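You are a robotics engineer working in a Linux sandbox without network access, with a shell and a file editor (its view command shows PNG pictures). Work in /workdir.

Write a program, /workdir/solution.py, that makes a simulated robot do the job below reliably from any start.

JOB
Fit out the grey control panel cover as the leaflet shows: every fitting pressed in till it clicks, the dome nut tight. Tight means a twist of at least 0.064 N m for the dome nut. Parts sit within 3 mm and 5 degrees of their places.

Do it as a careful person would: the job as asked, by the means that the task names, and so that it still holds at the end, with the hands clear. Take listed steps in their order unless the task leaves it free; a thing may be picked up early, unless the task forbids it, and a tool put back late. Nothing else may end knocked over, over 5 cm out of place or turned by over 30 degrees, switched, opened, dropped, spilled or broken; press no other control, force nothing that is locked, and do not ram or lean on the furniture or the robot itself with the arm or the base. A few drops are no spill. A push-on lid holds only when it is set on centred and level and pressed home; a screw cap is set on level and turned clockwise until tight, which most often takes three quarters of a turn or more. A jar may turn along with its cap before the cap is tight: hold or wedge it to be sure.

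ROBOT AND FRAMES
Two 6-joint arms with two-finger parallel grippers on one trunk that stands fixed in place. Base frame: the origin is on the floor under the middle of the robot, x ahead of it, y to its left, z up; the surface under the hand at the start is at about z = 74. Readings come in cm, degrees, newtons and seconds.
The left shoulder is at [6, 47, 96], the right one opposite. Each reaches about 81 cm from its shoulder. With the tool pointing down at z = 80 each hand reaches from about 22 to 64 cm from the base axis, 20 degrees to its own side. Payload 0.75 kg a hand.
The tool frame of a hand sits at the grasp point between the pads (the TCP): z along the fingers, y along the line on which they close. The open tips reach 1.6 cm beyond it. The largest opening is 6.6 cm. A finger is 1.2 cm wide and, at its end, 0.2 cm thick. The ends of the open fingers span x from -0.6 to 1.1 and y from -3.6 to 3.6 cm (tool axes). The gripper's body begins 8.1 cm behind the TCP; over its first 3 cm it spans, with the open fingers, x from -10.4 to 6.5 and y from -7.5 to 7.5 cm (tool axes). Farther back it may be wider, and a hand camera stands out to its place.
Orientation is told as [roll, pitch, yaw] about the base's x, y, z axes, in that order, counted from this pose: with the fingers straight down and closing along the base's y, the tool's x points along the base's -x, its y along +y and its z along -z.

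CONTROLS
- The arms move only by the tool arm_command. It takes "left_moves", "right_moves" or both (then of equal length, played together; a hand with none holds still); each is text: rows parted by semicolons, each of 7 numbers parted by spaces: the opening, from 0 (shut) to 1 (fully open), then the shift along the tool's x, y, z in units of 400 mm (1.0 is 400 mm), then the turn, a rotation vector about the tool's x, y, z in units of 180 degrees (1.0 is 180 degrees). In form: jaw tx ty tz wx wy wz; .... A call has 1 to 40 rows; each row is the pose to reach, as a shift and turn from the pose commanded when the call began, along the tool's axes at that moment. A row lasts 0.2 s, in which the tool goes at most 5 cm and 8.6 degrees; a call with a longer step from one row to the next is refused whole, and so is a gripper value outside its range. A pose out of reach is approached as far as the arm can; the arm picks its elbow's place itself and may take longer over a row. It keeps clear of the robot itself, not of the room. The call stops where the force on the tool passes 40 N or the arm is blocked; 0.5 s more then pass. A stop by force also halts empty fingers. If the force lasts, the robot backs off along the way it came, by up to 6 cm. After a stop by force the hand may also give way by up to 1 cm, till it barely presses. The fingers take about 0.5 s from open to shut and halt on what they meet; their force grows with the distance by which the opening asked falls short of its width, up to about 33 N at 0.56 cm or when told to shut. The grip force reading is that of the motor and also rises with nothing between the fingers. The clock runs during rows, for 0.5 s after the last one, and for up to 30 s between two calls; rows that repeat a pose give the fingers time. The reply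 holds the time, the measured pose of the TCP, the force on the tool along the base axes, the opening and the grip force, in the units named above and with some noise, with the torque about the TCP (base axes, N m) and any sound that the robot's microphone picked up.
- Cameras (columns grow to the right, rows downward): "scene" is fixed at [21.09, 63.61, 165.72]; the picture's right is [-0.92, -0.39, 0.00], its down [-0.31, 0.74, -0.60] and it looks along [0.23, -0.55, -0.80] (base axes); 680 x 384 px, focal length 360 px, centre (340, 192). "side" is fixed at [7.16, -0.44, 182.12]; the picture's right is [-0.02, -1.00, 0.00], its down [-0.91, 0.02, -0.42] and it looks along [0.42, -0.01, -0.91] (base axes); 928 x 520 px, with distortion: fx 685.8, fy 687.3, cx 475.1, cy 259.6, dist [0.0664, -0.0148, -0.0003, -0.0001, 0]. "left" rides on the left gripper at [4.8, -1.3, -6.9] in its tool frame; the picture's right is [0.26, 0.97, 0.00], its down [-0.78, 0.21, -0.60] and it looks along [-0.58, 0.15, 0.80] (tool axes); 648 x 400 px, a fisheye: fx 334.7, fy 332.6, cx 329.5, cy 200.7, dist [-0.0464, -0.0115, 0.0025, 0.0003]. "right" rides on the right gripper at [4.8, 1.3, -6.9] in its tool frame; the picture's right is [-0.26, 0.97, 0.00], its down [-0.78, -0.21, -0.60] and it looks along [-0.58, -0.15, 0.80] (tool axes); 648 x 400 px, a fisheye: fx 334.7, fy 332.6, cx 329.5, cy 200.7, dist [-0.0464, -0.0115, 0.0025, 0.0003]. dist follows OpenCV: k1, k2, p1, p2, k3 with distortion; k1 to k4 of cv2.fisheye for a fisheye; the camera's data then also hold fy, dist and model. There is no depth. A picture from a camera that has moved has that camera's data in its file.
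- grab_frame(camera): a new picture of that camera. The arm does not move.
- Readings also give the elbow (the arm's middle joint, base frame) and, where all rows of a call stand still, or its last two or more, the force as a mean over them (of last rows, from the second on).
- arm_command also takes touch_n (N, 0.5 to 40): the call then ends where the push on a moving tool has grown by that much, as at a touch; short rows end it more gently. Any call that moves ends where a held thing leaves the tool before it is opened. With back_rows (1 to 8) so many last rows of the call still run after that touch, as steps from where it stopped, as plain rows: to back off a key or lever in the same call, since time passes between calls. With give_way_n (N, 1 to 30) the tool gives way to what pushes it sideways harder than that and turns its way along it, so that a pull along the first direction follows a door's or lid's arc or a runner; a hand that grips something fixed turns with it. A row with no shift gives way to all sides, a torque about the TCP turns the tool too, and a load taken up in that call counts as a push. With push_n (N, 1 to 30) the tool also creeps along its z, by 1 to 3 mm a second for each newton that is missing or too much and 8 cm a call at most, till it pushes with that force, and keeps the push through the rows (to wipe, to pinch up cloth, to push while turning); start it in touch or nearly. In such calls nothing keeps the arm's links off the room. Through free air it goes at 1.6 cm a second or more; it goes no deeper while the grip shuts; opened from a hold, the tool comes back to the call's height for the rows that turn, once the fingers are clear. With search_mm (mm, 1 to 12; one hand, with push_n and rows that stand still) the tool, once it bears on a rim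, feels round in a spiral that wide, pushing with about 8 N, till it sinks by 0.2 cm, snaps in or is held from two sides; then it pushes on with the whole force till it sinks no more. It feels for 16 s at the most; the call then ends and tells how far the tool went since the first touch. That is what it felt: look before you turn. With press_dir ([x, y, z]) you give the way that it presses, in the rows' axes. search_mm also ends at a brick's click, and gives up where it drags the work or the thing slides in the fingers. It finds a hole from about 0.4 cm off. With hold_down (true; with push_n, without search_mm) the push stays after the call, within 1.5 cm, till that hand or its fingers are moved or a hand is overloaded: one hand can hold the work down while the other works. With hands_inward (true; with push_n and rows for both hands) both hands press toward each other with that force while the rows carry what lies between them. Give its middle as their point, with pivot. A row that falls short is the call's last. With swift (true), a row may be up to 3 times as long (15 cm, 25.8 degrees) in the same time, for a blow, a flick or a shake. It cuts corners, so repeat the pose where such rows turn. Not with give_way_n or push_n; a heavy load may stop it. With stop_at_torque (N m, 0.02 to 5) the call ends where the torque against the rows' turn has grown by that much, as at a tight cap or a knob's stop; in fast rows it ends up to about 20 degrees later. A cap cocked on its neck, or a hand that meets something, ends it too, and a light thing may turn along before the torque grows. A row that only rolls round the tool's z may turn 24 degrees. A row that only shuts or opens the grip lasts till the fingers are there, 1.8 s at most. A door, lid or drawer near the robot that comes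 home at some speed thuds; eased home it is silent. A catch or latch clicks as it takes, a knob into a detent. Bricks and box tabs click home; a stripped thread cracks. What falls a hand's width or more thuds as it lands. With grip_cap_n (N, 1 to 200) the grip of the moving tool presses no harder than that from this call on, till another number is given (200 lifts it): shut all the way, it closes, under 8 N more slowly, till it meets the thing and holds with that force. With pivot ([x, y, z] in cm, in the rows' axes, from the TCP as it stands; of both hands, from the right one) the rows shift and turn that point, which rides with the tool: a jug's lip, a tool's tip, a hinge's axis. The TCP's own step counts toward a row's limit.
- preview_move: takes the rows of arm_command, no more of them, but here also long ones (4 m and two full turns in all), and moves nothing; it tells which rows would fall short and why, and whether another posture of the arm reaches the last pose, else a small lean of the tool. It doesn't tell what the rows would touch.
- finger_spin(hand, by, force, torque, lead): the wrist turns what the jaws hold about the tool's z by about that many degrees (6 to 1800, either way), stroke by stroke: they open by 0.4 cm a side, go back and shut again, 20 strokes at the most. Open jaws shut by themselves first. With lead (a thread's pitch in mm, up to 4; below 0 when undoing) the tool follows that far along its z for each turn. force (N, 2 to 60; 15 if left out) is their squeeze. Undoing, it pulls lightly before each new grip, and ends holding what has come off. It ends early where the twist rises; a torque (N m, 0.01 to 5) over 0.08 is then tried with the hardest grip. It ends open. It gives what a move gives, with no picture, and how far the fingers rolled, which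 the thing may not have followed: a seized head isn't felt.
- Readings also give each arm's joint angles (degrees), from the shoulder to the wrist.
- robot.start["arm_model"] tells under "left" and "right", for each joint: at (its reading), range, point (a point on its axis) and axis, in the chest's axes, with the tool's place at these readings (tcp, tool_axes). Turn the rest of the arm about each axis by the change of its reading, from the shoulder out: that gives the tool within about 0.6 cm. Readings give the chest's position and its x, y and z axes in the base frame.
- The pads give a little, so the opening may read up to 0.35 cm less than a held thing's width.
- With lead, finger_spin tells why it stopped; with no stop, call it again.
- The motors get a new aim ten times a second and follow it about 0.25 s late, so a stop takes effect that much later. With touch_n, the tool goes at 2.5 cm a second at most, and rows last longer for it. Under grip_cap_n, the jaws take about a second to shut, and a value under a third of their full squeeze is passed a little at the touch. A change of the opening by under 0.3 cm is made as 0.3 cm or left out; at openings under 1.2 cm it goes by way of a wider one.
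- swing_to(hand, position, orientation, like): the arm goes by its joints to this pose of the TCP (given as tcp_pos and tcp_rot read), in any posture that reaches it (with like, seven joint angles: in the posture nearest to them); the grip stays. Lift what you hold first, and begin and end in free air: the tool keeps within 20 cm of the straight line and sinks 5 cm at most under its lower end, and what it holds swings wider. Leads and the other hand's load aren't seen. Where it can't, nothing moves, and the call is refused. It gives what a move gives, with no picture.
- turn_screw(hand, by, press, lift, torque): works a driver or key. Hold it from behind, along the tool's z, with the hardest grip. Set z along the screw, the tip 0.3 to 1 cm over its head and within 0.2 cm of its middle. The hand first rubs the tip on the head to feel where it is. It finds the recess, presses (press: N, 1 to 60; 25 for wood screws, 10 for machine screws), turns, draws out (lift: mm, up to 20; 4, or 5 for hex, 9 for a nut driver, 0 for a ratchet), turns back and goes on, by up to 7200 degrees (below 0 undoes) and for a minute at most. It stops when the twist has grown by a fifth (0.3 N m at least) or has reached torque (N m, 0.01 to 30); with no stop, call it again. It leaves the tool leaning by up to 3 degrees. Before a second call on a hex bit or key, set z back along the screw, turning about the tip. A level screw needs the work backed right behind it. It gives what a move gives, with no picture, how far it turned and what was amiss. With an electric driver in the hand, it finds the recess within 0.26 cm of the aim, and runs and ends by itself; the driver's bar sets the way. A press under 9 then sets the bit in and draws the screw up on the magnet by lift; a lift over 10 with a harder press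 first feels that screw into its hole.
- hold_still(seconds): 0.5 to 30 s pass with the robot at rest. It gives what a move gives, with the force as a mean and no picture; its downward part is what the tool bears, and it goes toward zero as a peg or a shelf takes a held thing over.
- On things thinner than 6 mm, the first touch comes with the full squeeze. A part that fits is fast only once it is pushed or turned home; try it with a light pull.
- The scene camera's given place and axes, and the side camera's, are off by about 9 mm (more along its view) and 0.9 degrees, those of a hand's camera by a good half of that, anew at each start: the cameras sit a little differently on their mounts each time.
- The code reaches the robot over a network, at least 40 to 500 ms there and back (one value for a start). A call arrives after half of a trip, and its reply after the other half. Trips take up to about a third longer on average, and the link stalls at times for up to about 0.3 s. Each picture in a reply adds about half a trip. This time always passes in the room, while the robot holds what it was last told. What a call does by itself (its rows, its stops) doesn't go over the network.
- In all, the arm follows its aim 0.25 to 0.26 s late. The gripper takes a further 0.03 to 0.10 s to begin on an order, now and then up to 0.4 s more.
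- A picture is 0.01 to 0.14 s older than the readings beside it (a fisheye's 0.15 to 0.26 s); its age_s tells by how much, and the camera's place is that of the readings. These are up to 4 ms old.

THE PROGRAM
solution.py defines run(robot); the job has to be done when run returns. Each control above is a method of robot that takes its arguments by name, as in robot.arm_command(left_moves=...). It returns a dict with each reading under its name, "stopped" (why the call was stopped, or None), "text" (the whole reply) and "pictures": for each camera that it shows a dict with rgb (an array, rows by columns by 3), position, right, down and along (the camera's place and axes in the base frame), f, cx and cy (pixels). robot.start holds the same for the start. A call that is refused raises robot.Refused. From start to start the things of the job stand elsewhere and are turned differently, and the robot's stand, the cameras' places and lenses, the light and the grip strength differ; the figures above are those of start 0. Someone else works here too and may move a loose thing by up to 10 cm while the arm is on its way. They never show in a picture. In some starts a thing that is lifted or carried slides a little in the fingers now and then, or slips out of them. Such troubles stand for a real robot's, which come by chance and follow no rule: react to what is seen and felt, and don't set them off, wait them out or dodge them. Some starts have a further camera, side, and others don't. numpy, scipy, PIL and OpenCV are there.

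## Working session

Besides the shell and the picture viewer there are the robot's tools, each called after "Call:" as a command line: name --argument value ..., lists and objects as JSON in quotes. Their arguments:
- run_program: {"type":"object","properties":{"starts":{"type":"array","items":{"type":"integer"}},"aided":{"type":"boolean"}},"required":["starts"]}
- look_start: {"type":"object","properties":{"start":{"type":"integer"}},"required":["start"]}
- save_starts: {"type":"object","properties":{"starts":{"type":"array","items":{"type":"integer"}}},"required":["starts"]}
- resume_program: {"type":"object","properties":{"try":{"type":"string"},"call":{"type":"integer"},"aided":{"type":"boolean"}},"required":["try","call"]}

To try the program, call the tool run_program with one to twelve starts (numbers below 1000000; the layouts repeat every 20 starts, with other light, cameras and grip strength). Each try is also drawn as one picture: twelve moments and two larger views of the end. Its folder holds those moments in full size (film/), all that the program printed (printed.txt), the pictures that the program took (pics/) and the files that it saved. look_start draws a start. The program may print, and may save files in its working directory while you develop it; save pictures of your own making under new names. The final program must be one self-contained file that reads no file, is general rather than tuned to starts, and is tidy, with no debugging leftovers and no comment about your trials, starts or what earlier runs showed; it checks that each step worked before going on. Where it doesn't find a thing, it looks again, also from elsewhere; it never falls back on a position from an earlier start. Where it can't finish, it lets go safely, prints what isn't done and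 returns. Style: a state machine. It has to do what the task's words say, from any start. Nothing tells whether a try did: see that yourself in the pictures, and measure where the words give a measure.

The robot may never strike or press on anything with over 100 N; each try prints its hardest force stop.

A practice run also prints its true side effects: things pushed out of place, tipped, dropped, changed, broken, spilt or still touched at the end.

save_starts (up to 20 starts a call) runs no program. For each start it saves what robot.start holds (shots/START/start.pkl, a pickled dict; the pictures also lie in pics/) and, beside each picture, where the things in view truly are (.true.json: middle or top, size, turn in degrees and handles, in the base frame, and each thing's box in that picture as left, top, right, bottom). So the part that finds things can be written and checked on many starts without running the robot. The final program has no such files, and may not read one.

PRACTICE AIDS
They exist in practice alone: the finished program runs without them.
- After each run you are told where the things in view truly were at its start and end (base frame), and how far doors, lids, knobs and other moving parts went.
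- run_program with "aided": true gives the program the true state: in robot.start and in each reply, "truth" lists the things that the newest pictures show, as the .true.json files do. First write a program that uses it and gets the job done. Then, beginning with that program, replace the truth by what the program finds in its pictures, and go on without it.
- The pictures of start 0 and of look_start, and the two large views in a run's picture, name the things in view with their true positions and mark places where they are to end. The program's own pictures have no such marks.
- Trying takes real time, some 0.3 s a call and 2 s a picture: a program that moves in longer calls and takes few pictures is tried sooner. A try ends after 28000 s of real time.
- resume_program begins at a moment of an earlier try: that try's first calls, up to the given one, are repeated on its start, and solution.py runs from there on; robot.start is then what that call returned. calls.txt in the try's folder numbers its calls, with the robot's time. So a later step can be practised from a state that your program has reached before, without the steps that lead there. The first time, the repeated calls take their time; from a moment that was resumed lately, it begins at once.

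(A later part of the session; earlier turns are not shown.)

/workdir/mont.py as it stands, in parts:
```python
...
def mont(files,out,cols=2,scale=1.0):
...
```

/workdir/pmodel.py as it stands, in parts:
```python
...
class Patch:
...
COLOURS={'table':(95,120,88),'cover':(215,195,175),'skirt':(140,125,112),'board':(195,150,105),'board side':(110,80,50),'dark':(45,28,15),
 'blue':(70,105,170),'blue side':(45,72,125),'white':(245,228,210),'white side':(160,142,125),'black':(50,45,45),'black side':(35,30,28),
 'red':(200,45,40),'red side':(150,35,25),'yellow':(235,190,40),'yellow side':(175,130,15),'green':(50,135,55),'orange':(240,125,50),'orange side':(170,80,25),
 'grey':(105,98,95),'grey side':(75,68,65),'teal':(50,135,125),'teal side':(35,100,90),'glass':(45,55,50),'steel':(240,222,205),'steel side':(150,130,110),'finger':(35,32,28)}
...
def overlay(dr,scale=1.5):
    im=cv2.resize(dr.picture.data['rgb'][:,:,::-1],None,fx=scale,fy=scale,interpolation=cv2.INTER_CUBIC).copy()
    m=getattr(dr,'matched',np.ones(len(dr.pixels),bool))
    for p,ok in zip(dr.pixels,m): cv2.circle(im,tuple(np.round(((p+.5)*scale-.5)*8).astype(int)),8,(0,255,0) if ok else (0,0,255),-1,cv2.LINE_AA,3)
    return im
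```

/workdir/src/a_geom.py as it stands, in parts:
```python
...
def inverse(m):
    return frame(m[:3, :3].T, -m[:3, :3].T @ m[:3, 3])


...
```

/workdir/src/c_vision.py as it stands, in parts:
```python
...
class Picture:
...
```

```bash
cd /workdir; cat pmodel.py; cat kin.py; cat dev.py
```

```text
# parametric model for offline measuring
import numpy as np, cv2, math
from scipy.spatial.transform import Rotation
exec(open('/workdir/src/a_geom.py').read())
class Patch:
    def __init__(s,shapes,colour,trust=1.0): s.shapes=shapes; s.colour=colour; s.trust=trust
COLOURS={'table':(95,120,88),'cover':(215,195,175),'skirt':(140,125,112),'board':(195,150,105),'board side':(110,80,50),'dark':(45,28,15),
 'blue':(70,105,170),'blue side':(45,72,125),'white':(245,228,210),'white side':(160,142,125),'black':(50,45,45),'black side':(35,30,28),
 'red':(200,45,40),'red side':(150,35,25),'yellow':(235,190,40),'yellow side':(175,130,15),'green':(50,135,55),'orange':(240,125,50),'orange side':(170,80,25),
 'grey':(105,98,95),'grey side':(75,68,65),'teal':(50,135,125),'teal side':(35,100,90),'glass':(45,55,50),'steel':(240,222,205),'steel side':(150,130,110),'finger':(35,32,28)}
exec(open('/workdir/src/c_vision.py').read())
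def disc(z,r,n=28,ph=0):
    a=np.linspace(0,2*np.pi,n,endpoint=False)+ph; r=r*(1+(np.pi/n)**2/3 if n>8 else 1); return np.column_stack([r*np.cos(a),r*np.sin(a),np.full(n,z)])
def rect(z,a,b,c=0.0):
    if c==0: return np.array([[a,b,z],[-a,b,z],[-a,-b,z],[a,-b,z]],float)
    out=[]
    for k,(sx,sy) in enumerate(((1,1),(-1,1),(-1,-1),(1,-1))):
        for t in np.linspace(0,np.pi/2,5 if c>0.5 else 3)+k*np.pi/2: out.append([sx*(a-c)+c*np.cos(t),sy*(b-c)+c*np.sin(t),z])
    return np.array(out)
def at(p,z): q=p.copy(); q[:,2]=z; return q
def block(top,z0,col,tr=1.0): return [Patch([np.vstack([top,at(top,z0)])],col+' side',0.6*tr),Patch([top],col,tr)]
def bore(top,z0,col='dark',tr=1.0): return [Patch([top,at(top,z0)],col,tr)]
P0=dict(rv_r=.8,rv_h=1.2,gm_r=1.35,gm_h=1.2,gm_i=.5,lp_r=.93,lp_h=1.2,lp_t=1.8,ky_a=1.2,ky_b=1.6,ky_h=1.2,kc_a=.75,kc_b=1.15,kc_h=1.5,
 gl_a=1.3,gl_h=1.1,gl_r=.78,gl_t=2.1,gl_i=.4,gr_a=2.0,gr_b=2.8,gr_h=1.2,gs_a=1.3,gs_b=2.1,gs_w=.15,bz_a=2.8,bz_b=4.5,bz_h=1.2,bi_a=1.65,bi_b=3.3,
 co_r=2.2,co_h=1.1,co_i=.9,st_r=1.65,st_z=.5,st_h=1.6,st_t=1.9,ds_a=2.1,ds_b=3.8,ds_h=1.0,dg_a=1.55,dg_b=3.25,nt_R=1.4,nt_h=1.5,nt_r=1.2,nt_t=2.1,nt_i=.37,nt_ph=0.0,
 L_x0=-20.3,L_x1=4.0,L_y0=-4.4,L_y1=16.5,R_x0=-20.3,R_x1=4.0,R_y0=-16.5,R_y1=4.4,b_c=1.0,nut_x=-15.0,nut_y=12.3,stop_x=-15.5,stop_y=-11.9,disp_x=0.0,disp_y=-10.7,
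 c_a=10.5,c_b=17.5,c_c=2.0,c_t=.3,h_rx=7.9,h_ry=15.0,h_rr=.45,h_gx=5.44,h_gy=9.6,h_ga=1.6,h_gb=2.4,h_dx=5.44,h_da=2.17,h_db=3.95,h_mx=0.0,h_my=13.6,h_mr=.95,h_lx=-.6,h_ly=4.55,h_lr=.75,
 h_nx=-5.25,h_ny=9.05,h_na=.9,h_kx=-6.25,h_ky=2.6,h_ka=.85,h_kb=1.25,h_cx=-5.25,h_cy=-9.1,h_cr=1.35)
def dome(r,z0,h,t):
    return np.vstack([disc(z0,r)]+[disc(h+(t-h)*np.sin(a),r*np.cos(a)) for a in np.radians([0,20,40,60,78])])
def part(kind,p,col=None):
    g=lambda *k:[p[x] for x in k]
    if kind=='rivet': return block(disc(p['rv_h'],p['rv_r']),0,'blue')
    if kind=='grommet': return block(disc(p['gm_h'],p['gm_r']),0,'black')
    if kind=='lamp': return [Patch([dome(p['lp_r'],0.3,p['lp_h'],p['lp_t'])],col)]
    if kind=='key': return block(rect(*g('ky_h','ky_a','ky_b'),.12),0,'black')+block(rect(*g('kc_h','kc_a','kc_b'),.1),p['ky_h'],'orange')
    if kind=='gland': return block(rect(*g('gl_h','gl_a','gl_a'),.15),0,'grey')+block(disc(*g('gl_t','gl_r')),p['gl_h'],'grey',.5)+[Patch([disc(*g('gl_t','gl_i'))],'black side',.3)]
    if kind=='grille': return block(rect(*g('gr_h','gr_a','gr_b'),.1),0,'white')+[Patch([rect(p['gr_h'],p['gs_w'],p['gs_b'])+(k*(p['gs_a']-p['gs_w'])/2,0,0)],'black side',.5) for k in (-2,-1,0,1,2)]
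    if kind=='bezel': return block(rect(*g('bz_h','bz_a','bz_b'),.3),0,'black')+bore(rect(*g('bz_h','bi_a','bi_b')),-.8,'board side')
    if kind=='collar': return block(disc(*g('co_h','co_r')),0,'yellow')+[Patch([disc(*g('co_h','co_i'))],'yellow side')]+bore(disc(*g('co_h','co_i')),-.6)
    if kind=='stop': return [Patch([np.vstack([disc(p['st_z'],p['st_r']),disc(p['st_h'],p['st_r'])])],'red side'),Patch([np.vstack([disc(p['st_h'],p['st_r']),disc(p['st_h']+.75*(p['st_t']-p['st_h']),.5*p['st_r'])])],'red')]
    if kind=='display': return block(rect(*g('ds_h','ds_a','ds_b'),.15),0,'teal')+[Patch([rect(*g('ds_h','dg_a','dg_b'))],'glass')]
    if kind=='nut': return [Patch([np.vstack([disc(0,p['nt_R'],6,p['nt_ph']),disc(p['nt_h'],p['nt_R'],6,p['nt_ph']),disc(p['nt_t'],p['nt_r'])])],'steel side',.5),Patch([disc(*g('nt_t','nt_r'))],'steel'),Patch([disc(*g('nt_t','nt_i'))],'board side')]
def moved(patches,x,y): return [Patch([s+(x,y,0) for s in q.shapes],q.colour,q.trust) for q in patches]
def board(side,p,eye=None):
    s=side[0].upper(); x0,x1,y0,y1=[p[s+k] for k in ('_x0','_x1','_y0','_y1')]
    out=moved(block(rect(0,(x1-x0)/2,(y1-y0)/2,p['b_c']),-2,'board',.5),(x0+x1)/2,(y0+y1)/2)
    if side=='left': L=[('grille',0,0),('bezel',0,10.5),('lamp',-7,-1.5,'yellow'),('lamp',-7,4,'green'),('grommet',-7,11),('key',-12.3,-.5),('gland',-12.7,6),('rivet',-17.3,-1),('rivet',-17.5,4),('nut',p['nut_x'],p['nut_y'])]
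    else: L=[('grille',0,0),('display',p['disp_x'],p['disp_y']),('lamp',-7,1.5,'red'),('grommet',-7,-4.5),('collar',-8,-12.2),('key',-12.3,.5),('stop',p['stop_x'],p['stop_y']),('rivet',-17.3,1),('rivet',-17.3,-4)]
    if eye is not None: L.sort(key=lambda e:-round(np.hypot(*(np.array({'nut':(-15,12.3),'stop':(-15.5,-11.9),'display':(0,-10.7)}.get(e[0],e[1:3]))-eye[:2])),3))
    for e in L: out+=moved(part(e[0],p,*e[3:]),e[1],e[2])
    return out
def cover(p):
    out=[Patch([rect(0,p['c_a'],p['c_b'],p['c_c'])],'cover',.2)]; t=-p['c_t']
    def h(top,x,y): out.extend(moved(bore(top,t),x,y))
    for s in (1,-1):
        for sx in (1,-1): h(disc(0,p['h_rr']),sx*p['h_rx'],s*p['h_ry'])
        h(rect(0,p['h_ga'],p['h_gb']),p['h_gx'],s*p['h_gy']); h(disc(0,p['h_mr']),p['h_mx'],s*p['h_my']); h(disc(0,p['h_lr']),p['h_lx'],s*p['h_ly']); h(rect(0,p['h_ka'],p['h_kb']),p['h_kx'],s*p['h_ky'])
    h(disc(0,p['h_lr']),p['h_lx'],0); h(rect(0,p['h_da'],p['h_db']),p['h_dx'],0); h(rect(0,p['h_na'],p['h_na']),p['h_nx'],p['h_ny']); h(disc(0,p['h_cr']),p['h_cx'],p['h_cy'])
    return out
FM={'left':[[(212,116),(212,152),(105,400),(0,400),(0,174),(100,138)],[(433,168),(418,198),(440,400),(648,400),(648,310),(580,286)]]}
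FM['right']=[[(657-x,y) for x,y in poly] for poly in FM['left']]
def crude_masks(h): return [(np.array(p,float),8) for p in FM[h]]
def overlay(dr,scale=1.5):
    im=cv2.resize(dr.picture.data['rgb'][:,:,::-1],None,fx=scale,fy=scale,interpolation=cv2.INTER_CUBIC).copy()
    m=getattr(dr,'matched',np.ones(len(dr.pixels),bool))
    for p,ok in zip(dr.pixels,m): cv2.circle(im,tuple(np.round(((p+.5)*scale-.5)*8).astype(int)),8,(0,255,0) if ok else (0,0,255),-1,cv2.LINE_AA,3)
    return im
import numpy as np
from scipy.spatial.transform import Rotation as Rot
R0=np.diag([-1.,1,-1])
def rx(a): c,s=np.cos(np.radians(a)),np.sin(np.radians(a)); return np.array([[1,0,0],[0,c,-s],[0,s,c]])
def ry(a): c,s=np.cos(np.radians(a)),np.sin(np.radians(a)); return np.array([[c,0,s],[0,1,0],[-s,0,c]])
def rz(a): c,s=np.cos(np.radians(a)),np.sin(np.radians(a)); return np.array([[c,-s,0],[s,c,0],[0,0,1]])
def rpy(r): return Rot.from_euler('xyz',r,degrees=True).as_matrix()@R0
def torpy(R): return Rot.from_matrix(R@R0).as_euler('xyz',degrees=True)
def T(R,p):
    M=np.eye(4); M[:3,:3]=R; M[:3,3]=p; return M
def inv(M): return T(M[:3,:3].T,-M[:3,:3].T@M[:3,3])
L1,L2,L3=30.594,30.0,19.974
SH={'left':np.array([6,47,96.]),'right':np.array([6,-47,96.])}
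# q: waist (ccw), upper arm dip, elbow bend, forearm roll, wrist pitch, wrist roll
C=np.array([[0,0,1],[0,1,0],[-1,0,0.]])   # link frame (x along) -> tool axes
def fk(h,q):
    R=rz(q[0])@ry(q[1]); p=SH[h]+R[:,0]*L1
    R=R@ry(q[2]); p=p+R[:,0]*L2
    R=R@rx(q[3])@ry(q[4])@rx(q[5]); p=p+R[:,0]*L3
    return T(R@C,p)
def ik(h,M):
    w=M[:3,3]-L3*M[:3,2]-SH[h]; d=np.linalg.norm(w)
    c=(d*d-L1*L1-L2*L2)/(2*L1*L2)
    bend=np.degrees(np.arccos(np.clip(c,-1,1)))
    q0=np.degrees(np.arctan2(w[1],w[0]))
    q1=-np.degrees(np.arcsin(w[2]/d))-np.degrees(np.arctan2(L2*np.sin(np.radians(bend)),L1+L2*np.cos(np.radians(bend))))
    W=(rz(q0)@ry(q1+bend)).T@M[:3,:3]@C.T
    q4=np.degrees(np.arccos(np.clip(W[0,0],-1,1)))
    return np.array([q0,q1,bend,np.degrees(np.arctan2(W[1,0],-W[2,0])),q4,np.degrees(np.arctan2(W[0,1],W[0,2]))])
def jac(h,q):
    M=fk(h,q); J=np.zeros((6,6))
    for j in range(6):
        d=np.zeros(6); d[j]=1e-3; N=fk(h,q+d)
        J[:3,j]=(N[:3,3]-M[:3,3])/1e-3; J[3:,j]=Rot.from_matrix(N[:3,:3]@M[:3,:3].T).as_rotvec(degrees=True)/1e-3
    return J
def pose(rep,h): return T(rpy(rep[h+'_tcp_rot']),rep[h+'_tcp_pos'])
def lean(az,tilt,flip=False,p=(0,0,0)):
    return T(rz(az)@ry(-tilt)@R0@(rz(180) if flip else np.eye(3)),p)
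import sys; sys.path.insert(0,'/workdir')
import numpy as np, pickle, time
from kin import *
np.set_printoptions(precision=2,suppress=True,linewidth=200)
class Dev:
    def __init__(s,robot):
        s.r=robot; s.rep=robot.start; s.log=[('start',robot.start)]
        s.cmd={h:pose(robot.start,h) for h in ('left','right')}
        s.jaw={h:min(1.0,robot.start[h+'_gripper_width']/6.59) for h in ('left','right')}
    def rows(s,h,Ms,jaw=None):
        if jaw is not None: s.jaw[h]=jaw
        out=[]
        for M in Ms:
            D=inv(s.cmd[h])@M
            out.append(' '.join('%.6f'%v for v in (s.jaw[h],*(D[:3,3]/40),*(Rot.from_matrix(D[:3,:3]).as_rotvec(degrees=True)/180))))
        return ';'.join(out)
    def send(s,plans,jaw=None,tag='',**kw):
        n=max(len(v) for v in plans.values())
        plans={h:list(v)+[v[-1]]*(n-len(v)) for h,v in plans.items()}
        t=time.time()
        rep=s.r.arm_command(**{h+'_moves':s.rows(h,v,jaw) for h,v in plans.items()},**kw)
        for h,v in plans.items(): s.cmd[h]=v[-1]
        s.rep=rep; s.log.append(('move',dict(s.cmd),rep,tag))
        for h in plans:
            print(tag,h,'t=%.1f'%rep['time_s'],'qerr',ik(h,s.cmd[h])-ik(h,pose(rep,h)),'p',pose(rep,h)[:3,3],'dp',pose(rep,h)[:3,3]-s.cmd[h][:3,3],'F',rep[h+'_ft_force'],'w',rep[h+'_gripper_width'],rep[h+'_grasp_force'],rep['stopped'],'rt %.1f'%(time.time()-t))
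        s.extra(rep)
        return rep
    def extra(s,rep):
        for l in rep['text'].split('\n'):
            if not l.startswith(('left_','right_','time_s','chest','left joints','right joints')): print('   >>',l[:400])
    def jpath(s,h,M,step=3.5,ang=7):
        q0,q1=ik(h,s.cmd[h]),ik(h,M)
        n=1
        while True:
            Ms=[fk(h,q0+(q1-q0)*k/n) for k in range(n+1)]
            if all(np.linalg.norm(a[:3,3]-b[:3,3])<step and Rot.from_matrix(a[:3,:3].T@b[:3,:3]).magnitude()<np.radians(ang) for a,b in zip(Ms,Ms[1:])): return Ms[1:]
            n+=1
    def go(s,hold=1,tag='',jaw=None,kw={},**goals):
        plans={h:s.jpath(h,M)+[s.jpath(h,M)[-1]]*hold for h,M in goals.items()}
        n=max(len(v) for v in plans.values())
        for i in range(0,n,40):
            rep=s.send({h:(v[i:i+40] or [v[-1]]) for h,v in plans.items()},jaw,tag,**kw)
        return rep
    def grab(s,c,tag=''):
        t=time.time(); rep=s.r.grab_frame(camera=c); s.log.append(('grab',c,rep,s.rep,tag)); print('grab',c,tag,'rt %.1f'%(time.time()-t)); return rep['pictures'][c]
    def save(s): pickle.dump(s.log,open('log.pkl','wb'))
```

```bash
cd /workdir; cat fing.py; cat ba.py; cat fit0.py; cat solution.py; cat cam.py; cat mont.py; ls runs/005_start0 runs/005_start0/* | head -100
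```

```text
from ba import *
from kin import pose as rpose
L=pickle.load(open('runs/005_start0/log.pkl','rb'))
G=[e for e in L if e[0]=='grab']
def mount(e): return inverse(Picture(e[2]['pictures'][e[1]]).pose)@rpose(e[3],e[1])
for h in ('left','right'): print(h,np.round(inverse(np.mean([mount(e) for e in G if e[1]==h],0))[:3],4).tolist())
pic=Picture(G[40][2]['pictures']['left']); M=mount(G[40])
obs={'tip+':[(210.5,119),(433,171),(278,133),(373,155)],'tip-':[(208,151),(421,195.5),(274,163),(362,182)],'knee':[(70,207),(548,295),(188,243),(472,290)],'kneeo':[(15,177),(585,290),(88,201),(545,287)]}
for k,o in obs.items():
    def res(x): return np.concatenate([pic.project(apply(M,[x[0],x[3]+s*(w/2+x[1]),x[2]]))-uv for uv,(s,w) in zip(o,[(-1,6.59),(1,6.59),(-1,2.69),(1,2.69)])])
    r=least_squares(res,[0,0,0,0]); print(k,r.x,np.abs(r.fun).max())
F0=dict(xa=.5,xb=-.5,zt=1.5,tt=.1,xk=3.0,zk=-3.3,yki=.35,yko=1.9,xe=-1.5,yei=.5,yeo=2.0,xc=2.9,zc=-4.9,rc=1.1,yci=.5,yco=2.1,zm=-1.5,ym=1.4)
def finger(p,w,s):
    f=(p['zt']-p['zm'])/(p['zt']-p['zk'])
    W=[(p['xa'],0,p['zt']),(p['xb'],0,p['zt']),(p['xa'],p['tt'],p['zt']),(p['xb'],p['tt'],p['zt']),(p['xk'],p['yki'],p['zk']),(p['xk'],p['yko'],p['zk']),(p['xe'],p['yei'],-6),(p['xe'],p['yeo'],-6),(2.5,p['yei'],-6),(2.5,p['yeo'],-6),(p['xa']+f*(p['xk']-p['xa']),p['ym'],p['zm'])]
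    B=[(p['xc']+p['rc']*np.cos(a),y,p['zc']+p['rc']*np.sin(a)) for a in np.radians([-60,-30,0,30,60,90,180]) for y in (p['yci'],p['yco'])]
    return [Patch([(np.array(x)+(0,w/2,0))*(1,s,1)],'finger',t) for x,t in ((B,.5),(W,1))]
def hand(p,w): return finger(p,w,1)+finger(p,w,-1)
if __name__=='__main__':
    V=[(e[1],e[3][e[1]+'_gripper_width'],e[2]['pictures'][e[1]],mount(e)) for e in G[40:52]]
    drs=[fit(Picture(v[2]),[(hand(F0,v[1]),v[3])],[0],v[3],[.4,.4,.4,.5,.5,.5],coarse=True)[2] for v in V[:8]]
    mont([overlay(d,1.0) for d in (drs[0],drs[1],drs[6],drs[7])],'v/m1.png',2,1.0)
from pmodel import *
import pickle,sys,json
from mont import mont
from scipy.optimize import least_squares
np.set_printoptions(precision=2,suppress=True,linewidth=200)
def ba(views,build,P,keys,rounds=(8,6,4,3,2,2),masks=lambda v:crude_masks(v[0]),sig=0.3,posefree=True):
    pics=[Picture(v[2]) for v in views]; poses=[v[3].copy() for v in views]
    for reach in rounds:
        H=np.eye(len(keys))/sig**2*0.3; g=np.zeros(len(keys)); per=[]; stats=[]
        for k,v in enumerate(views):
            pic=pics[k]; eye=inverse(poses[k])[:3,3]; pat=build(v,P,eye)
            piv=frame(poses[k][:3,:3],(0,0,11))
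            mo,sd,dr=fit(pic,[(pat,poses[k])],[0],piv,[.5,.5,.5,3,3,3],masks(v),reaches=(reach,reach) if posefree else ())
            poses[k]=mo@poses[k]; off,cl=dr.seek(reach)
            def pts(pat):
                out=np.zeros((len(dr.label),3))
                for l in np.unique(dr.label):
                    m=dr.label==l; s=dr.source[m]; sh=np.array(pat[l-1].shapes); n=s[:,0].astype(int)
                    out[m]=sh[n,s[:,1].astype(int)]*(1-s[:,3:])+sh[n,s[:,2].astype(int)]*s[:,3:]
                return out
            base=pic.project(apply(poses[k],pts(pat))); Jp=np.zeros((len(off),len(keys)))
            for j,key in enumerate(keys):
                Q=dict(P); Q[key]+=1e-3
                Jp[:,j]=((pic.project(apply(poses[k],pts(build(v,Q,eye))))-base)*dr.normal).sum(1)*1e3
            Jt=pixel_jacobian(pic,dr.seen,dr.normal,piv)
            w=dr.trust*cl/(1+(off/(0.7+0.5*reach))**2)**2
            A=(Jt.T*w)@Jt+np.eye(6)*(1e-3 if posefree else 1e9); B=(Jt.T*w)@Jp; a=(Jt.T*w)@off
            H+=(Jp.T*w)@Jp-B.T@np.linalg.solve(A,B); g+=(Jp.T*w)@off-B.T@np.linalg.solve(A,a); per.append((A,B,a,piv)); stats.append(dr.matched.mean())
        d=np.linalg.solve(H,g)
        for j,key in enumerate(keys): P[key]+=d[j]
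        for k,(A,B,a,piv) in enumerate(per): poses[k]=piv@from_twist(np.linalg.solve(A,a-B@d))@inverse(piv)@poses[k]
        print(reach,np.array(stats),flush=True)
    sd=np.sqrt(np.diag(np.linalg.inv(H)))
    print(' '.join('%s=%.3f%s'%(k,P[k],'?' if s>.03 else '') for k,s in zip(keys,sd)))
    drs=[fit(pics[k],[(build(v,P,inverse(poses[k])[:3,3]),poses[k])],[0],np.eye(4),[1]*6,masks(v),reaches=())[2] for k,v in enumerate(views)]
    return poses,drs
def colours(drs):
    C={}
    for dr in drs:
        lab=dr.labels; er=(cv2.erode(lab.astype(np.float32),np.ones((5,5)))==cv2.dilate(lab.astype(np.float32),np.ones((5,5))))
        yy,xx=np.mgrid[:lab.shape[0],:lab.shape[1]]; er&=dr.picture.inside(np.stack([xx,yy],-1))
        for l in np.unique(lab[er]):
            if l>=0: C.setdefault(dr.patches[l].colour,[]).append(np.median(dr.picture.rgb[er&(lab==l)],0)/dr.picture.gain)
    return {k:tuple(int(x) for x in np.median(v,0)) for k,v in C.items()}
if __name__=='__main__':
    V=pickle.load(open('views0.pkl','rb')); P=dict(P0)
    vb=[v for v in V if v[1]!='cover']; vc=[v for v in V if v[1]=='cover']
    keys=[k for k in P if not k.startswith(('c_','h_'))]
    pb,db=ba(vb,lambda v,P,e:board(v[1],P,e),P,keys,rounds=(10,8,6,4,3,2))
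    keys=[k for k in P if k.startswith(('c_','h_')) and k not in('h_mx','h_my')]
    pc,dc=ba(vc,lambda v,P,e:cover(P),P,keys,rounds=(6,4,3,2))
    json.dump(P,open('P.json','w')); print(colours(db+dc))
    pickle.dump([(v[0],v[1],v[2],p) for v,p in zip(vb+vc,pb+pc)],open('views1.pkl','wb'))
    d=db+dc
    mont([overlay(d[i],1.0) for i in (14,4,22,3,5,23,24,27,29)],'v/m1.png',3,1.0)
from pmodel import *
import pickle,time
from mont import mont
from kin import pose as rpose
np.set_printoptions(precision=2,suppress=True,linewidth=200)
L=pickle.load(open('runs/005_start0/log.pkl','rb'))
G=[e for e in L if e[0]=='grab']
W={'left':level(58.4,35.9,76,0),'right':level(59.4,-27,76,1),'cover':level(53.0,5.0,78.6,0)}
ims=[];out=[]
for k,e in enumerate(G[:32]):
    h=e[1]; pic=Picture(e[2]['pictures'][h]); name=h if e[4]=='board' else 'cover'
    C=inverse(pic.pose); ps=C@W[name]; tcp=C@rpose(e[3],h); piv=frame(C[:3,:3],tcp[:3,3])
    eye=inverse(ps)[:3,3]
    pat=cover(P0) if name=='cover' else board(name,P0,eye)
    t=time.time()
    mo,sd,dr=fit(pic,[(pat,ps)],[0],piv,[1,1,1,4,4,4],crude_masks(h),reaches=(14,10,7,5,3,2),coarse=True)
    print(k,h,name,'%.2f'%(time.time()-t),-to_twist(inverse(piv)@mo@piv),sd,len(dr.pixels),'%.2f'%dr.matched.mean(),pic.gain)
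    ims.append(overlay(dr,1.0)); out.append((h,name,pic.data,mo@ps))
pickle.dump(out,open('views0.pkl','wb'))
mont([ims[i] for i in (0,4,20,1,5,23,24,27,29)],'v/m1.png',3,1.0)
import sys; sys.path.insert(0,'/workdir')
from dev import *
import contextlib,io
def run(robot):
    d=Dev(robot)
    with open('dev.txt','w') as f, contextlib.redirect_stdout(f):
      try:
        def both(l,r,tag=''):
            for h,M in (('left',l),('right',r)):
                print(h,ik(h,M))
            d.go(left=l,right=r,tag=tag); d.grab('left',tag); d.grab('right',tag)
        both(lean(0,0,False,(45,41,90)),lean(0,0,False,(46,-33,90)),'board')
        both(lean(0,25,False,(42,38,81)),lean(0,25,False,(43,-30,81)),'board')
        both(lean(0,25,False,(42,46,81.5)),lean(0,25,False,(46,-39,81)),'board')
        both(lean(0,25,False,(51,37,81)),lean(0,25,False,(52,-29,81)),'board')
        both(lean(0,25,False,(57,44,81)),lean(0,25,False,(58,-36,81)),'board')
        both(lean(-70,20,False,(57,44,81)),lean(70,20,False,(58,-36,81)),'board')
        both(lean(-70,20,False,(48,39,81)),lean(70,20,False,(50,-29,81)),'board')
        both(lean(-70,20,False,(42,46,82)),lean(70,20,False,(46,-39,81)),'board')
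        both(lean(-90,0,False,(44,36,84)),lean(90,0,False,(45,-28,84)),'board')
        both(lean(-150,0,False,(47,41,84)),lean(150,0,False,(48,-34,84)),'board')
        both(lean(20,30,True,(48,41,84)),lean(-15,30,True,(49,-34,84)),'board')
        both(lean(20,30,True,(58,41,82)),lean(-15,30,True,(59,-33,82)),'board')
        d.go(left=lean(20,30,True,(58,38,88)),right=lean(-15,30,True,(59,-33,88)))
        both(lean(-15,35,True,(57,14,83)),lean(15,35,True,(52,-14,88)),'cover')
        d.go(right=lean(-15,30,True,(52,-33,88)))
        for M in (lean(-15,40,True,(53,5,81)),lean(-15,35,True,(48,12,82)),lean(-15,35,True,(50,7,88))):
            d.go(left=M); d.grab('left','cover')
        d.go(left=lean(20,30,True,(52,38,88)))
        for M in (lean(15,40,True,(56,-6,82)),lean(15,35,True,(48,-4,82)),lean(15,35,True,(48,-4,90))):
            d.go(right=M); d.grab('right','cover')
        d.go(right=lean(-15,30,True,(52,-33,92)),left=lean(20,30,True,(52,38,92)))
        d.go(right=lean(0,0,False,(42,-25,92)),left=lean(0,0,False,(42,25,92)))
        d.go(left=lean(0,0,False,(30,8,86)),right=lean(90,30,False,(30,-14,84)))
        d.grab('right','fingers'); d.grab('left','fingers')
        d.go(left=lean(-90,0,False,(30,6,86)))
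        d.grab('right','fingers'); d.grab('left','fingers')
        d.go(left=lean(-90,0,False,(30,6,86)),jaw=0,hold=4)
        d.grab('right','fingers'); d.grab('left','fingers'); d.grab('side'); d.grab('scene')
        d.go(right=lean(90,30,False,(30,-25,88)))
        for jaw in (1,.8,.6,.4,.2,0):
            d.go(left=lean(-90,-20,False,(33,22,80)),right=lean(90,-20,False,(33,-22,80)),jaw=jaw,hold=4); d.grab('left','jaw'); d.grab('right','jaw')
      finally:
        d.save()
import numpy as np, cv2
def project(cam, P):
    P=np.asarray(P,float); d=P-cam['position']
    x=d@np.asarray(cam['right']); y=d@np.asarray(cam['down']); z=d@np.asarray(cam['along'])
    fx=cam['f']; fy=cam.get('fy',fx); m=cam.get('model')
    if m=='fisheye':
        r=np.hypot(x,y); th=np.arctan2(r,z); k=cam['dist']; t2=th*th
        s=th*(1+t2*(k[0]+t2*(k[1]+t2*(k[2]+t2*k[3]))))/np.maximum(r,1e-9)
        a,b=x*s,y*s
    else:
        a,b=x/z,y/z
        if m=='radial':
            k1,k2,p1,p2,k3=cam['dist']; r2=a*a+b*b; s=1+r2*(k1+r2*(k2+r2*k3))
            a,b=a*s+2*p1*a*b+p2*(r2+2*a*a), b*s+p1*(r2+2*b*b)+2*p2*a*b
    return np.stack([cam['cx']+fx*a, cam['cy']+fy*b],-1)
def ortho(cam, x0,x1,y0,y1,z,res=0.1):
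    xs=np.arange(x1,x0,-res); ys=np.arange(y1,y0,-res)
    X,Y=np.meshgrid(xs,ys,indexing='ij')
    uv=project(cam,np.stack([X,Y,np.full_like(X,z)],-1)).astype(np.float32)
    return cv2.remap(cam['rgb'],uv[...,0]-0.5,uv[...,1]-0.5,cv2.INTER_CUBIC)
import sys,cv2,numpy as np
def mont(files,out,cols=2,scale=1.0):
    ims=[cv2.imread(f) if isinstance(f,str) else f for f in files]
    ims=[cv2.resize(i,None,fx=scale,fy=scale,interpolation=cv2.INTER_CUBIC if scale>1 else cv2.INTER_AREA) for i in ims]
    h=max(i.shape[0] for i in ims); w=max(i.shape[1] for i in ims)
    rows=(len(ims)+cols-1)//cols
    M=np.zeros((h*rows,w*cols,3),np.uint8)
    for k,i in enumerate(ims):
        M[k//cols*h:k//cols*h+i.shape[0],k%cols*w:k%cols*w+i.shape[1]]=i
        if isinstance(files[k],str): cv2.putText(M,files[k].split('/')[-1],(k%cols*w+5,k//cols*h+18),0,0.55,(0,255,255),1)
    cv2.imwrite(out,M)
if __name__=='__main__':
    mont(sys.argv[4:],sys.argv[1],int(sys.argv[2]),float(sys.argv[3]))
runs/005_start0/calls.txt
runs/005_start0/dev.txt
runs/005_start0/film.png
runs/005_start0/log.pkl
runs/005_start0/printed.txt
runs/005_start0/solution.py

runs/005_start0:
calls.txt
dev.txt
film
film.png
log.pkl
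pics
printed.txt
solution.py

runs/005_start0/film:
00_0s.png
01_13s.png
02_21s.png
03_34s.png
04_46s.png
05_59s.png
06_64s.png
07_76s.png
08_86s.png
09_96s.png
10_103s.png
11_114s.png

runs/005_start0/pics:
000_left.json
000_left.png
000_right.json
000_right.png
000_scene.json
000_scene.png
000_side.json
000_side.png
002_left.json
002_left.png
003_right.json
003_right.png
006_left.json
006_left.png
007_right.json
007_right.png
009_left.json
009_left.png
010_right.json
010_right.png
013_left.json
013_left.png
014_right.json
014_right.png
016_left.json
016_left.png
017_right.json
017_right.png
020_left.json
020_left.png
021_right.json
021_right.png
023_left.json
023_left.png
024_right.json
024_right.png
027_left.json
027_left.png
028_right.json
028_right.png
030_left.json
030_left.png
031_right.json
031_right.png
034_left.json
034_left.png
035_right.json
035_right.png
037_left.json
037_left.png
038_right.json
038_right.png
041_left.json
041_left.png
042_right.json
042_right.png
046_left.json
046_left.png
047_right.json
047_right.png
050_left.json
050_left.png
053_left.json
053_left.png
055_left.json
055_left.png
059_right.json
059_right.png
```

View /workdir/start0/pics/000_side.png

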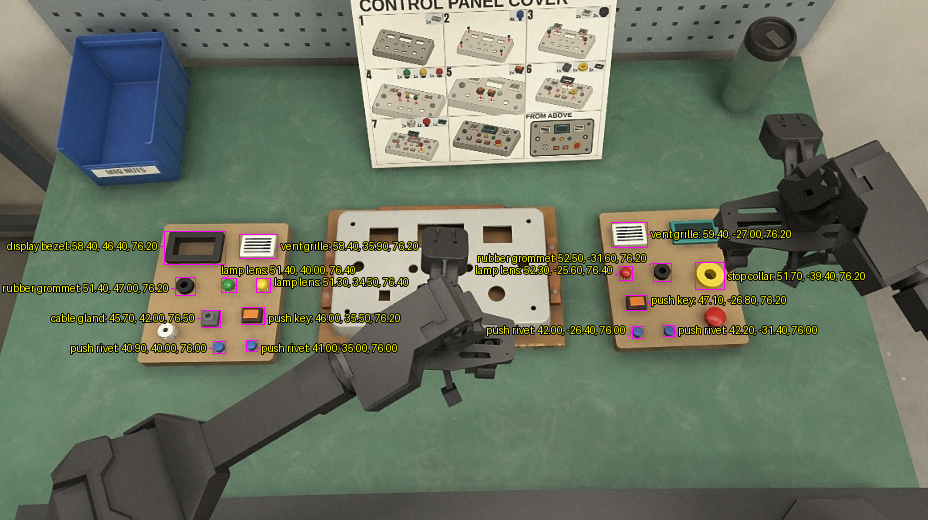

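View /workdir/start0/pics/000_scene.png

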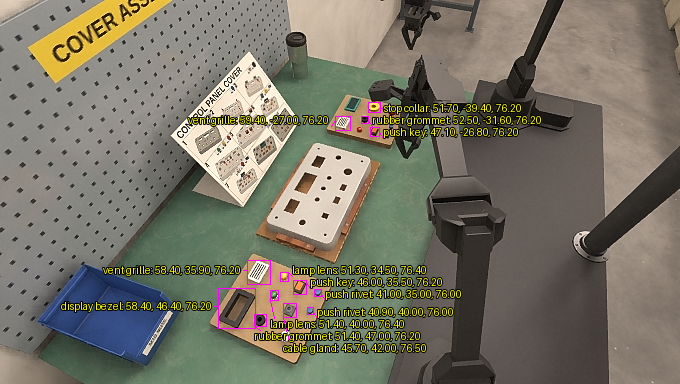

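```bash
cd /workdir; export OMP_NUM_THREADS=1; cat > t1.py <<'E'
import pickle,cv2,numpy as np
from mont import mont
L=pickle.load(open('runs/005_start0/log.pkl','rb'))
G=[e for e in L if e[0]=='grab']
for i,e in enumerate(G): print(i,e[1],e[4],e[3].get(e[1]+'_gripper_width'),end=' | ')
ims=[G[i][2]['pictures'][G[i][1]]['rgb'][:,:,::-1].copy() for i in (40,46,48,50)]
ims=[(255*(i/255.)**0.6).astype(np.uint8) for i in ims]
mont(ims,'v/m1.png',2,1.3)
ims=[G[i][2]['pictures'][G[i][1]]['rgb'][:,:,::-1].copy() for i in (32,33,34,36)]
ims=[(255*(i/255.)**0.6).astype(np.uint8) for i in ims]
mont(ims,'v/m2.png',2,1.3)
E
python3 t1.py
```

```text
0 left board 6.59 | 1 right board 6.59 | 2 left board 6.59 | 3 right board 6.59 | 4 left board 6.59 | 5 right board 6.59 | 6 left board 6.59 | 7 right board 6.59 | 8 left board 6.59 | 9 right board 6.59 | 10 left board 6.59 | 11 right board 6.59 | 12 left board 6.59 | 13 right board 6.59 | 14 left board 6.59 | 15 right board 6.59 | 16 left board 6.59 | 17 right board 6.59 | 18 left board 6.59 | 19 right board 6.59 | 20 left board 6.59 | 21 right board 6.59 | 22 left board 6.59 | 23 right board 6.59 | 24 left cover 6.59 | 25 right cover 6.59 | 26 left cover 6.59 | 27 left cover 6.59 | 28 left cover 6.59 | 29 right cover 6.59 | 30 right cover 6.59 | 31 right cover 6.59 | 32 right fingers 6.59 | 33 left fingers 6.59 | 34 right fingers 6.59 | 35 left fingers 6.59 | 36 right fingers 6.59 | 37 left fingers 0.0 | 38 side  None | 39 scene  None | 40 left jaw 6.59 | 41 right jaw 6.59 | 42 left jaw 5.29 | 43 right jaw 5.29 | 44 left jaw 3.99 | 45 right jaw 3.99 | 46 left jaw 2.69 | 47 right jaw 2.6 | 48 left jaw 1.28 | 49 right jaw 1.3 | 50 left jaw 0.0 | 51 right jaw 0.0 | 
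```

View /workdir/v/m1.png

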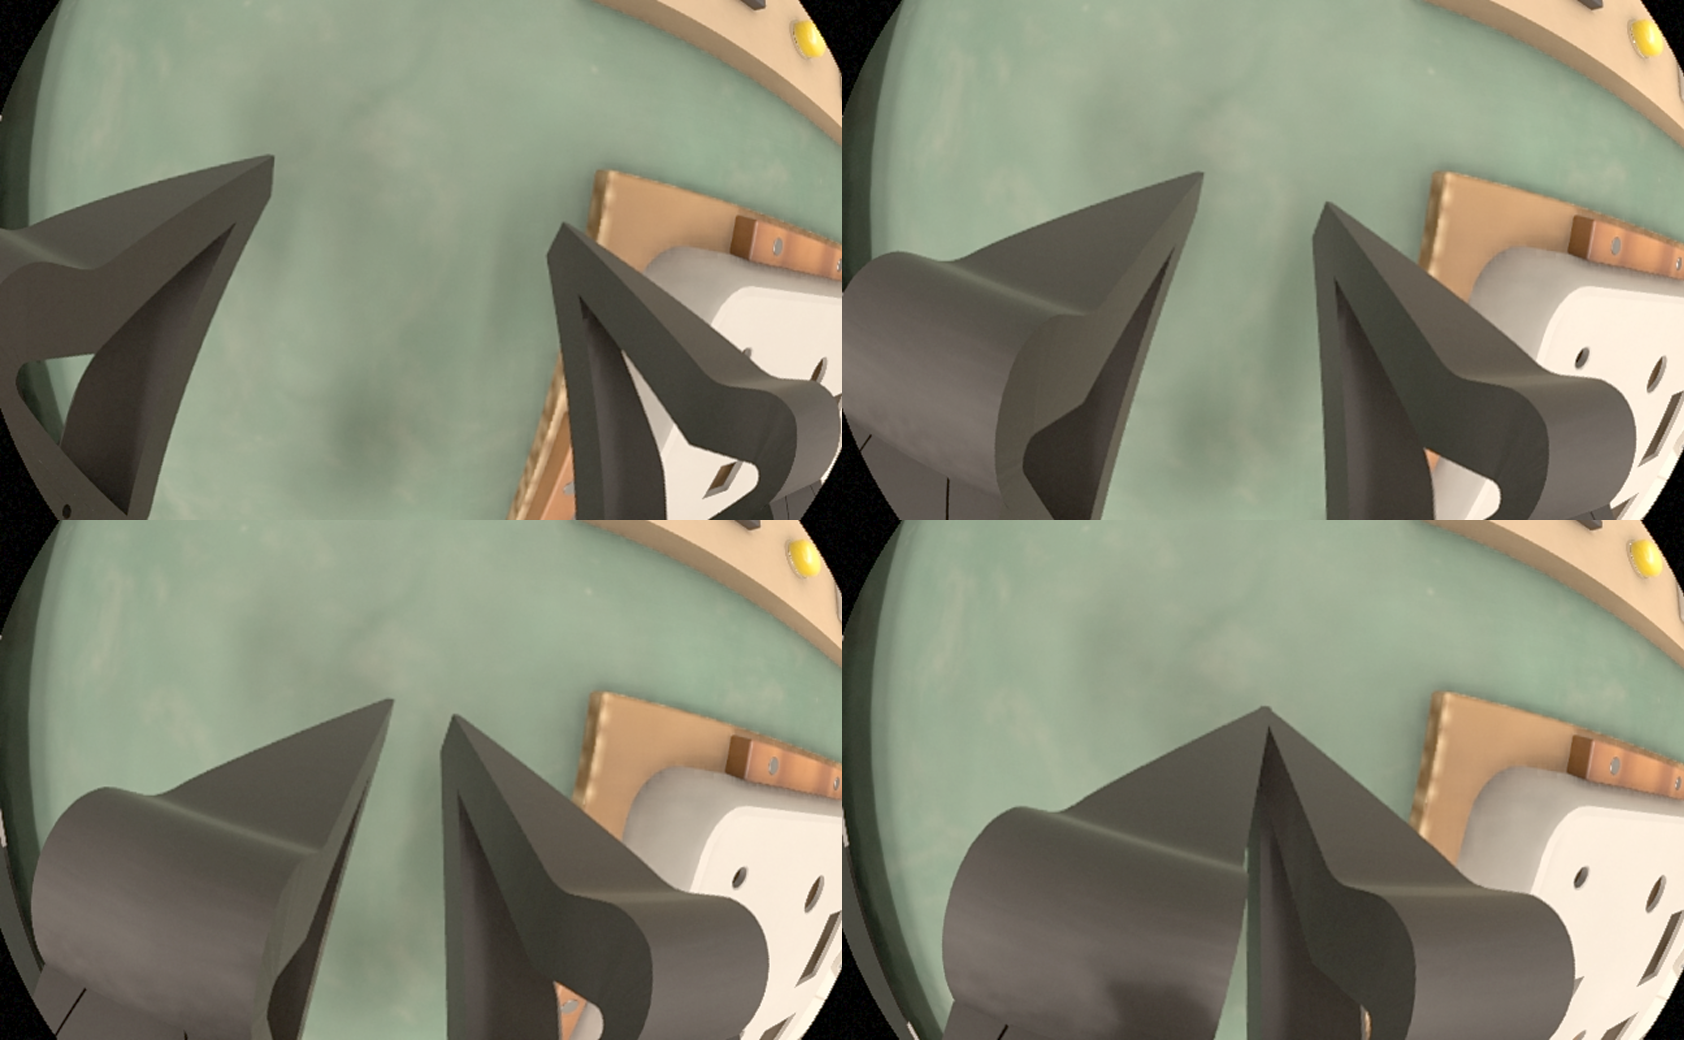

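View /workdir/v/m2.png

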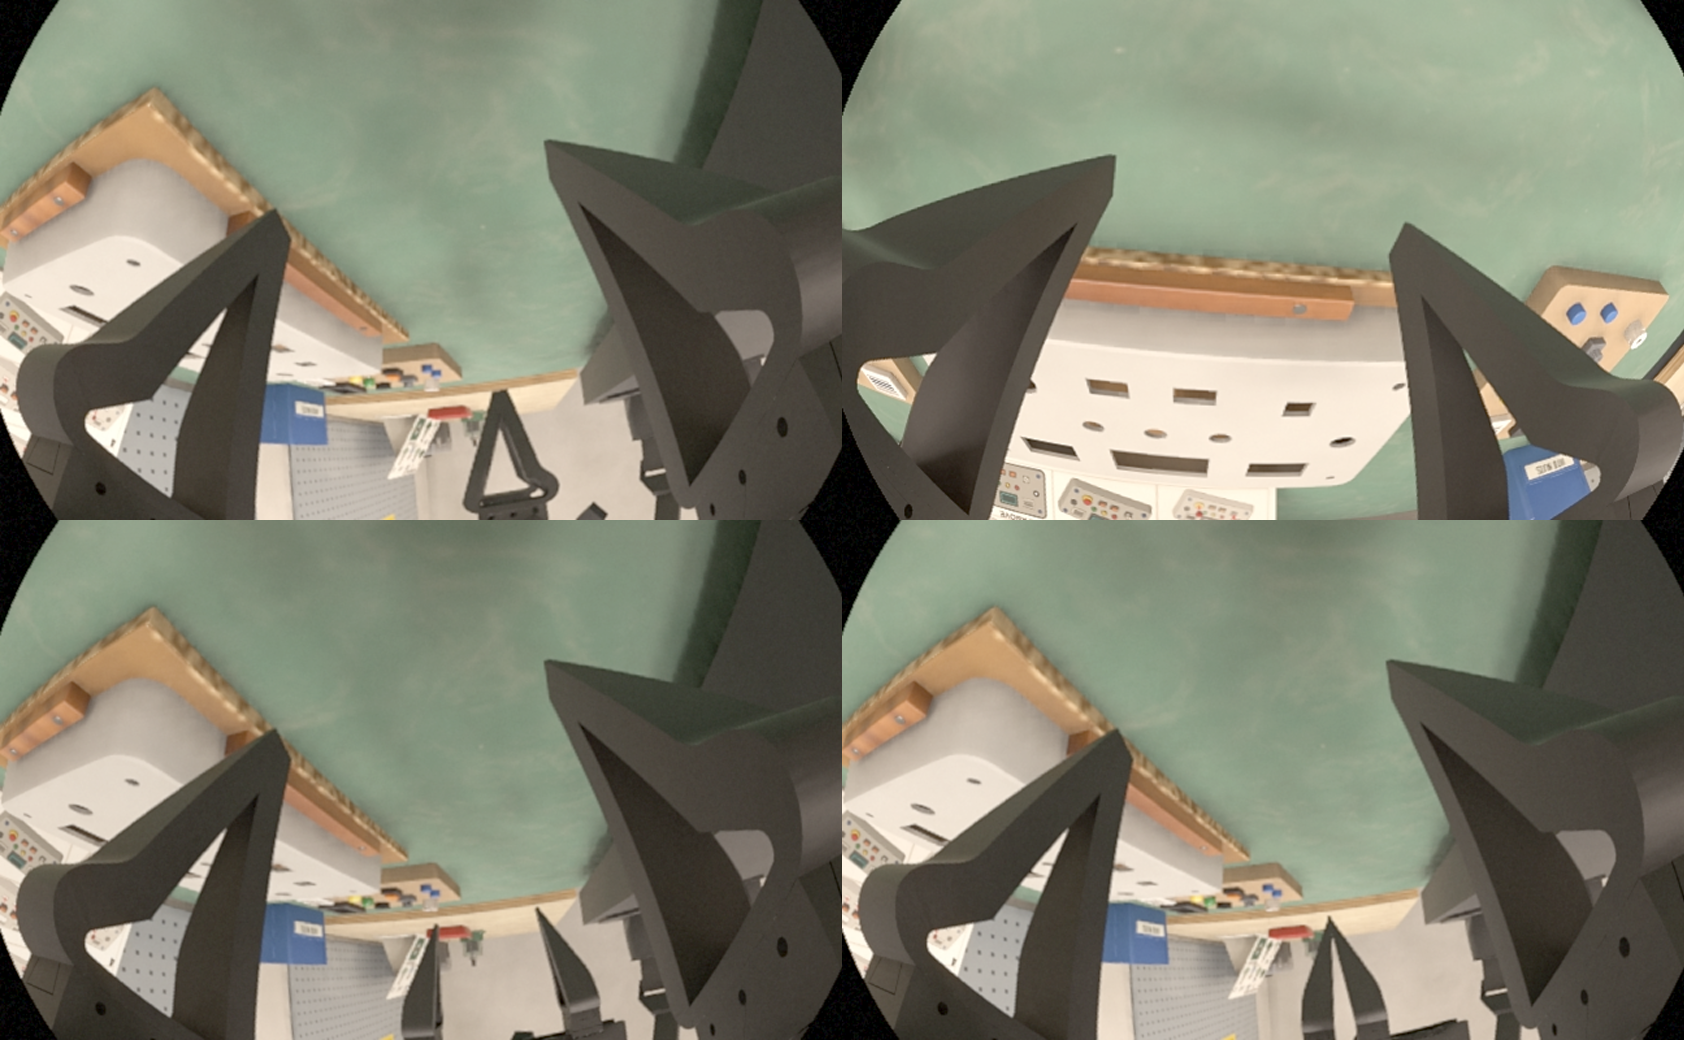

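```bash
cd /workdir; export OMP_NUM_THREADS=1; cat > fing.py <<'E'
from ba import *
from kin import pose as rpose
COLOURS.update({'table':(124,143,116),'finger':(42,38,34)})
L=pickle.load(open('runs/005_start0/log.pkl','rb'))
G=[e for e in L if e[0]=='grab']
def mount(e): return inverse(Picture(e[2]['pictures'][e[1]]).pose)@rpose(e[3],e[1])
F0=dict(xa=.7,xb=-.19,za=1.31,zb=1.16,tt=.1,xk=1.68,xko=1.48,zk=-4.16,zko=-3.73,yki=.65,yko=2.72,xe=-1.9,yei=.7,yeo=2.7,xc=1.3,zc=-5.1,rc=1.0,yci=.75,yco=2.8)
def finger(p,w,s):
    W=[(p['xa'],0,p['za']),(p['xb'],0,p['zb']),(p['xa'],p['tt'],p['za']),(p['xb'],p['tt'],p['zb']),(p['xk'],p['yki'],p['zk']),(p['xko'],p['yko'],p['zko']),(p['xe'],p['yei'],-5.5),(p['xe'],p['yeo'],-5.5),(1,p['yei'],-5.5),(1,p['yeo'],-5.5)]
    B=[(p['xc']+p['rc']*np.cos(a),y,p['zc']+p['rc']*np.sin(a)) for a in np.radians([-90,-60,-30,0,30,60,90,180]) for y in (p['yci'],p['yco'])]
    return [Patch([(np.array(x)+(0,w/2,0))*(1,s,1)],'finger',t) for x,t in ((B,.5),(W,1))]
def hand(p,w): return finger(p,w,1)+finger(p,w,-1)
if __name__=='__main__':
    V=[(e[1],e[3][e[1]+'_gripper_width'],e[2]['pictures'][e[1]],mount(e)) for e in G[40:52]]
    drs=[fit(Picture(v[2]),[(hand(F0,v[1]),v[3])],[0],v[3],[.4,.4,.4,.5,.5,.5],coarse=True)[2] for v in V[:8]]
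    mont([overlay(d,1.0) for d in (drs[0],drs[1],drs[6],drs[7])],'v/m1.png',2,1.2)
E
python3 fing.py
```

```text
(no output)
```

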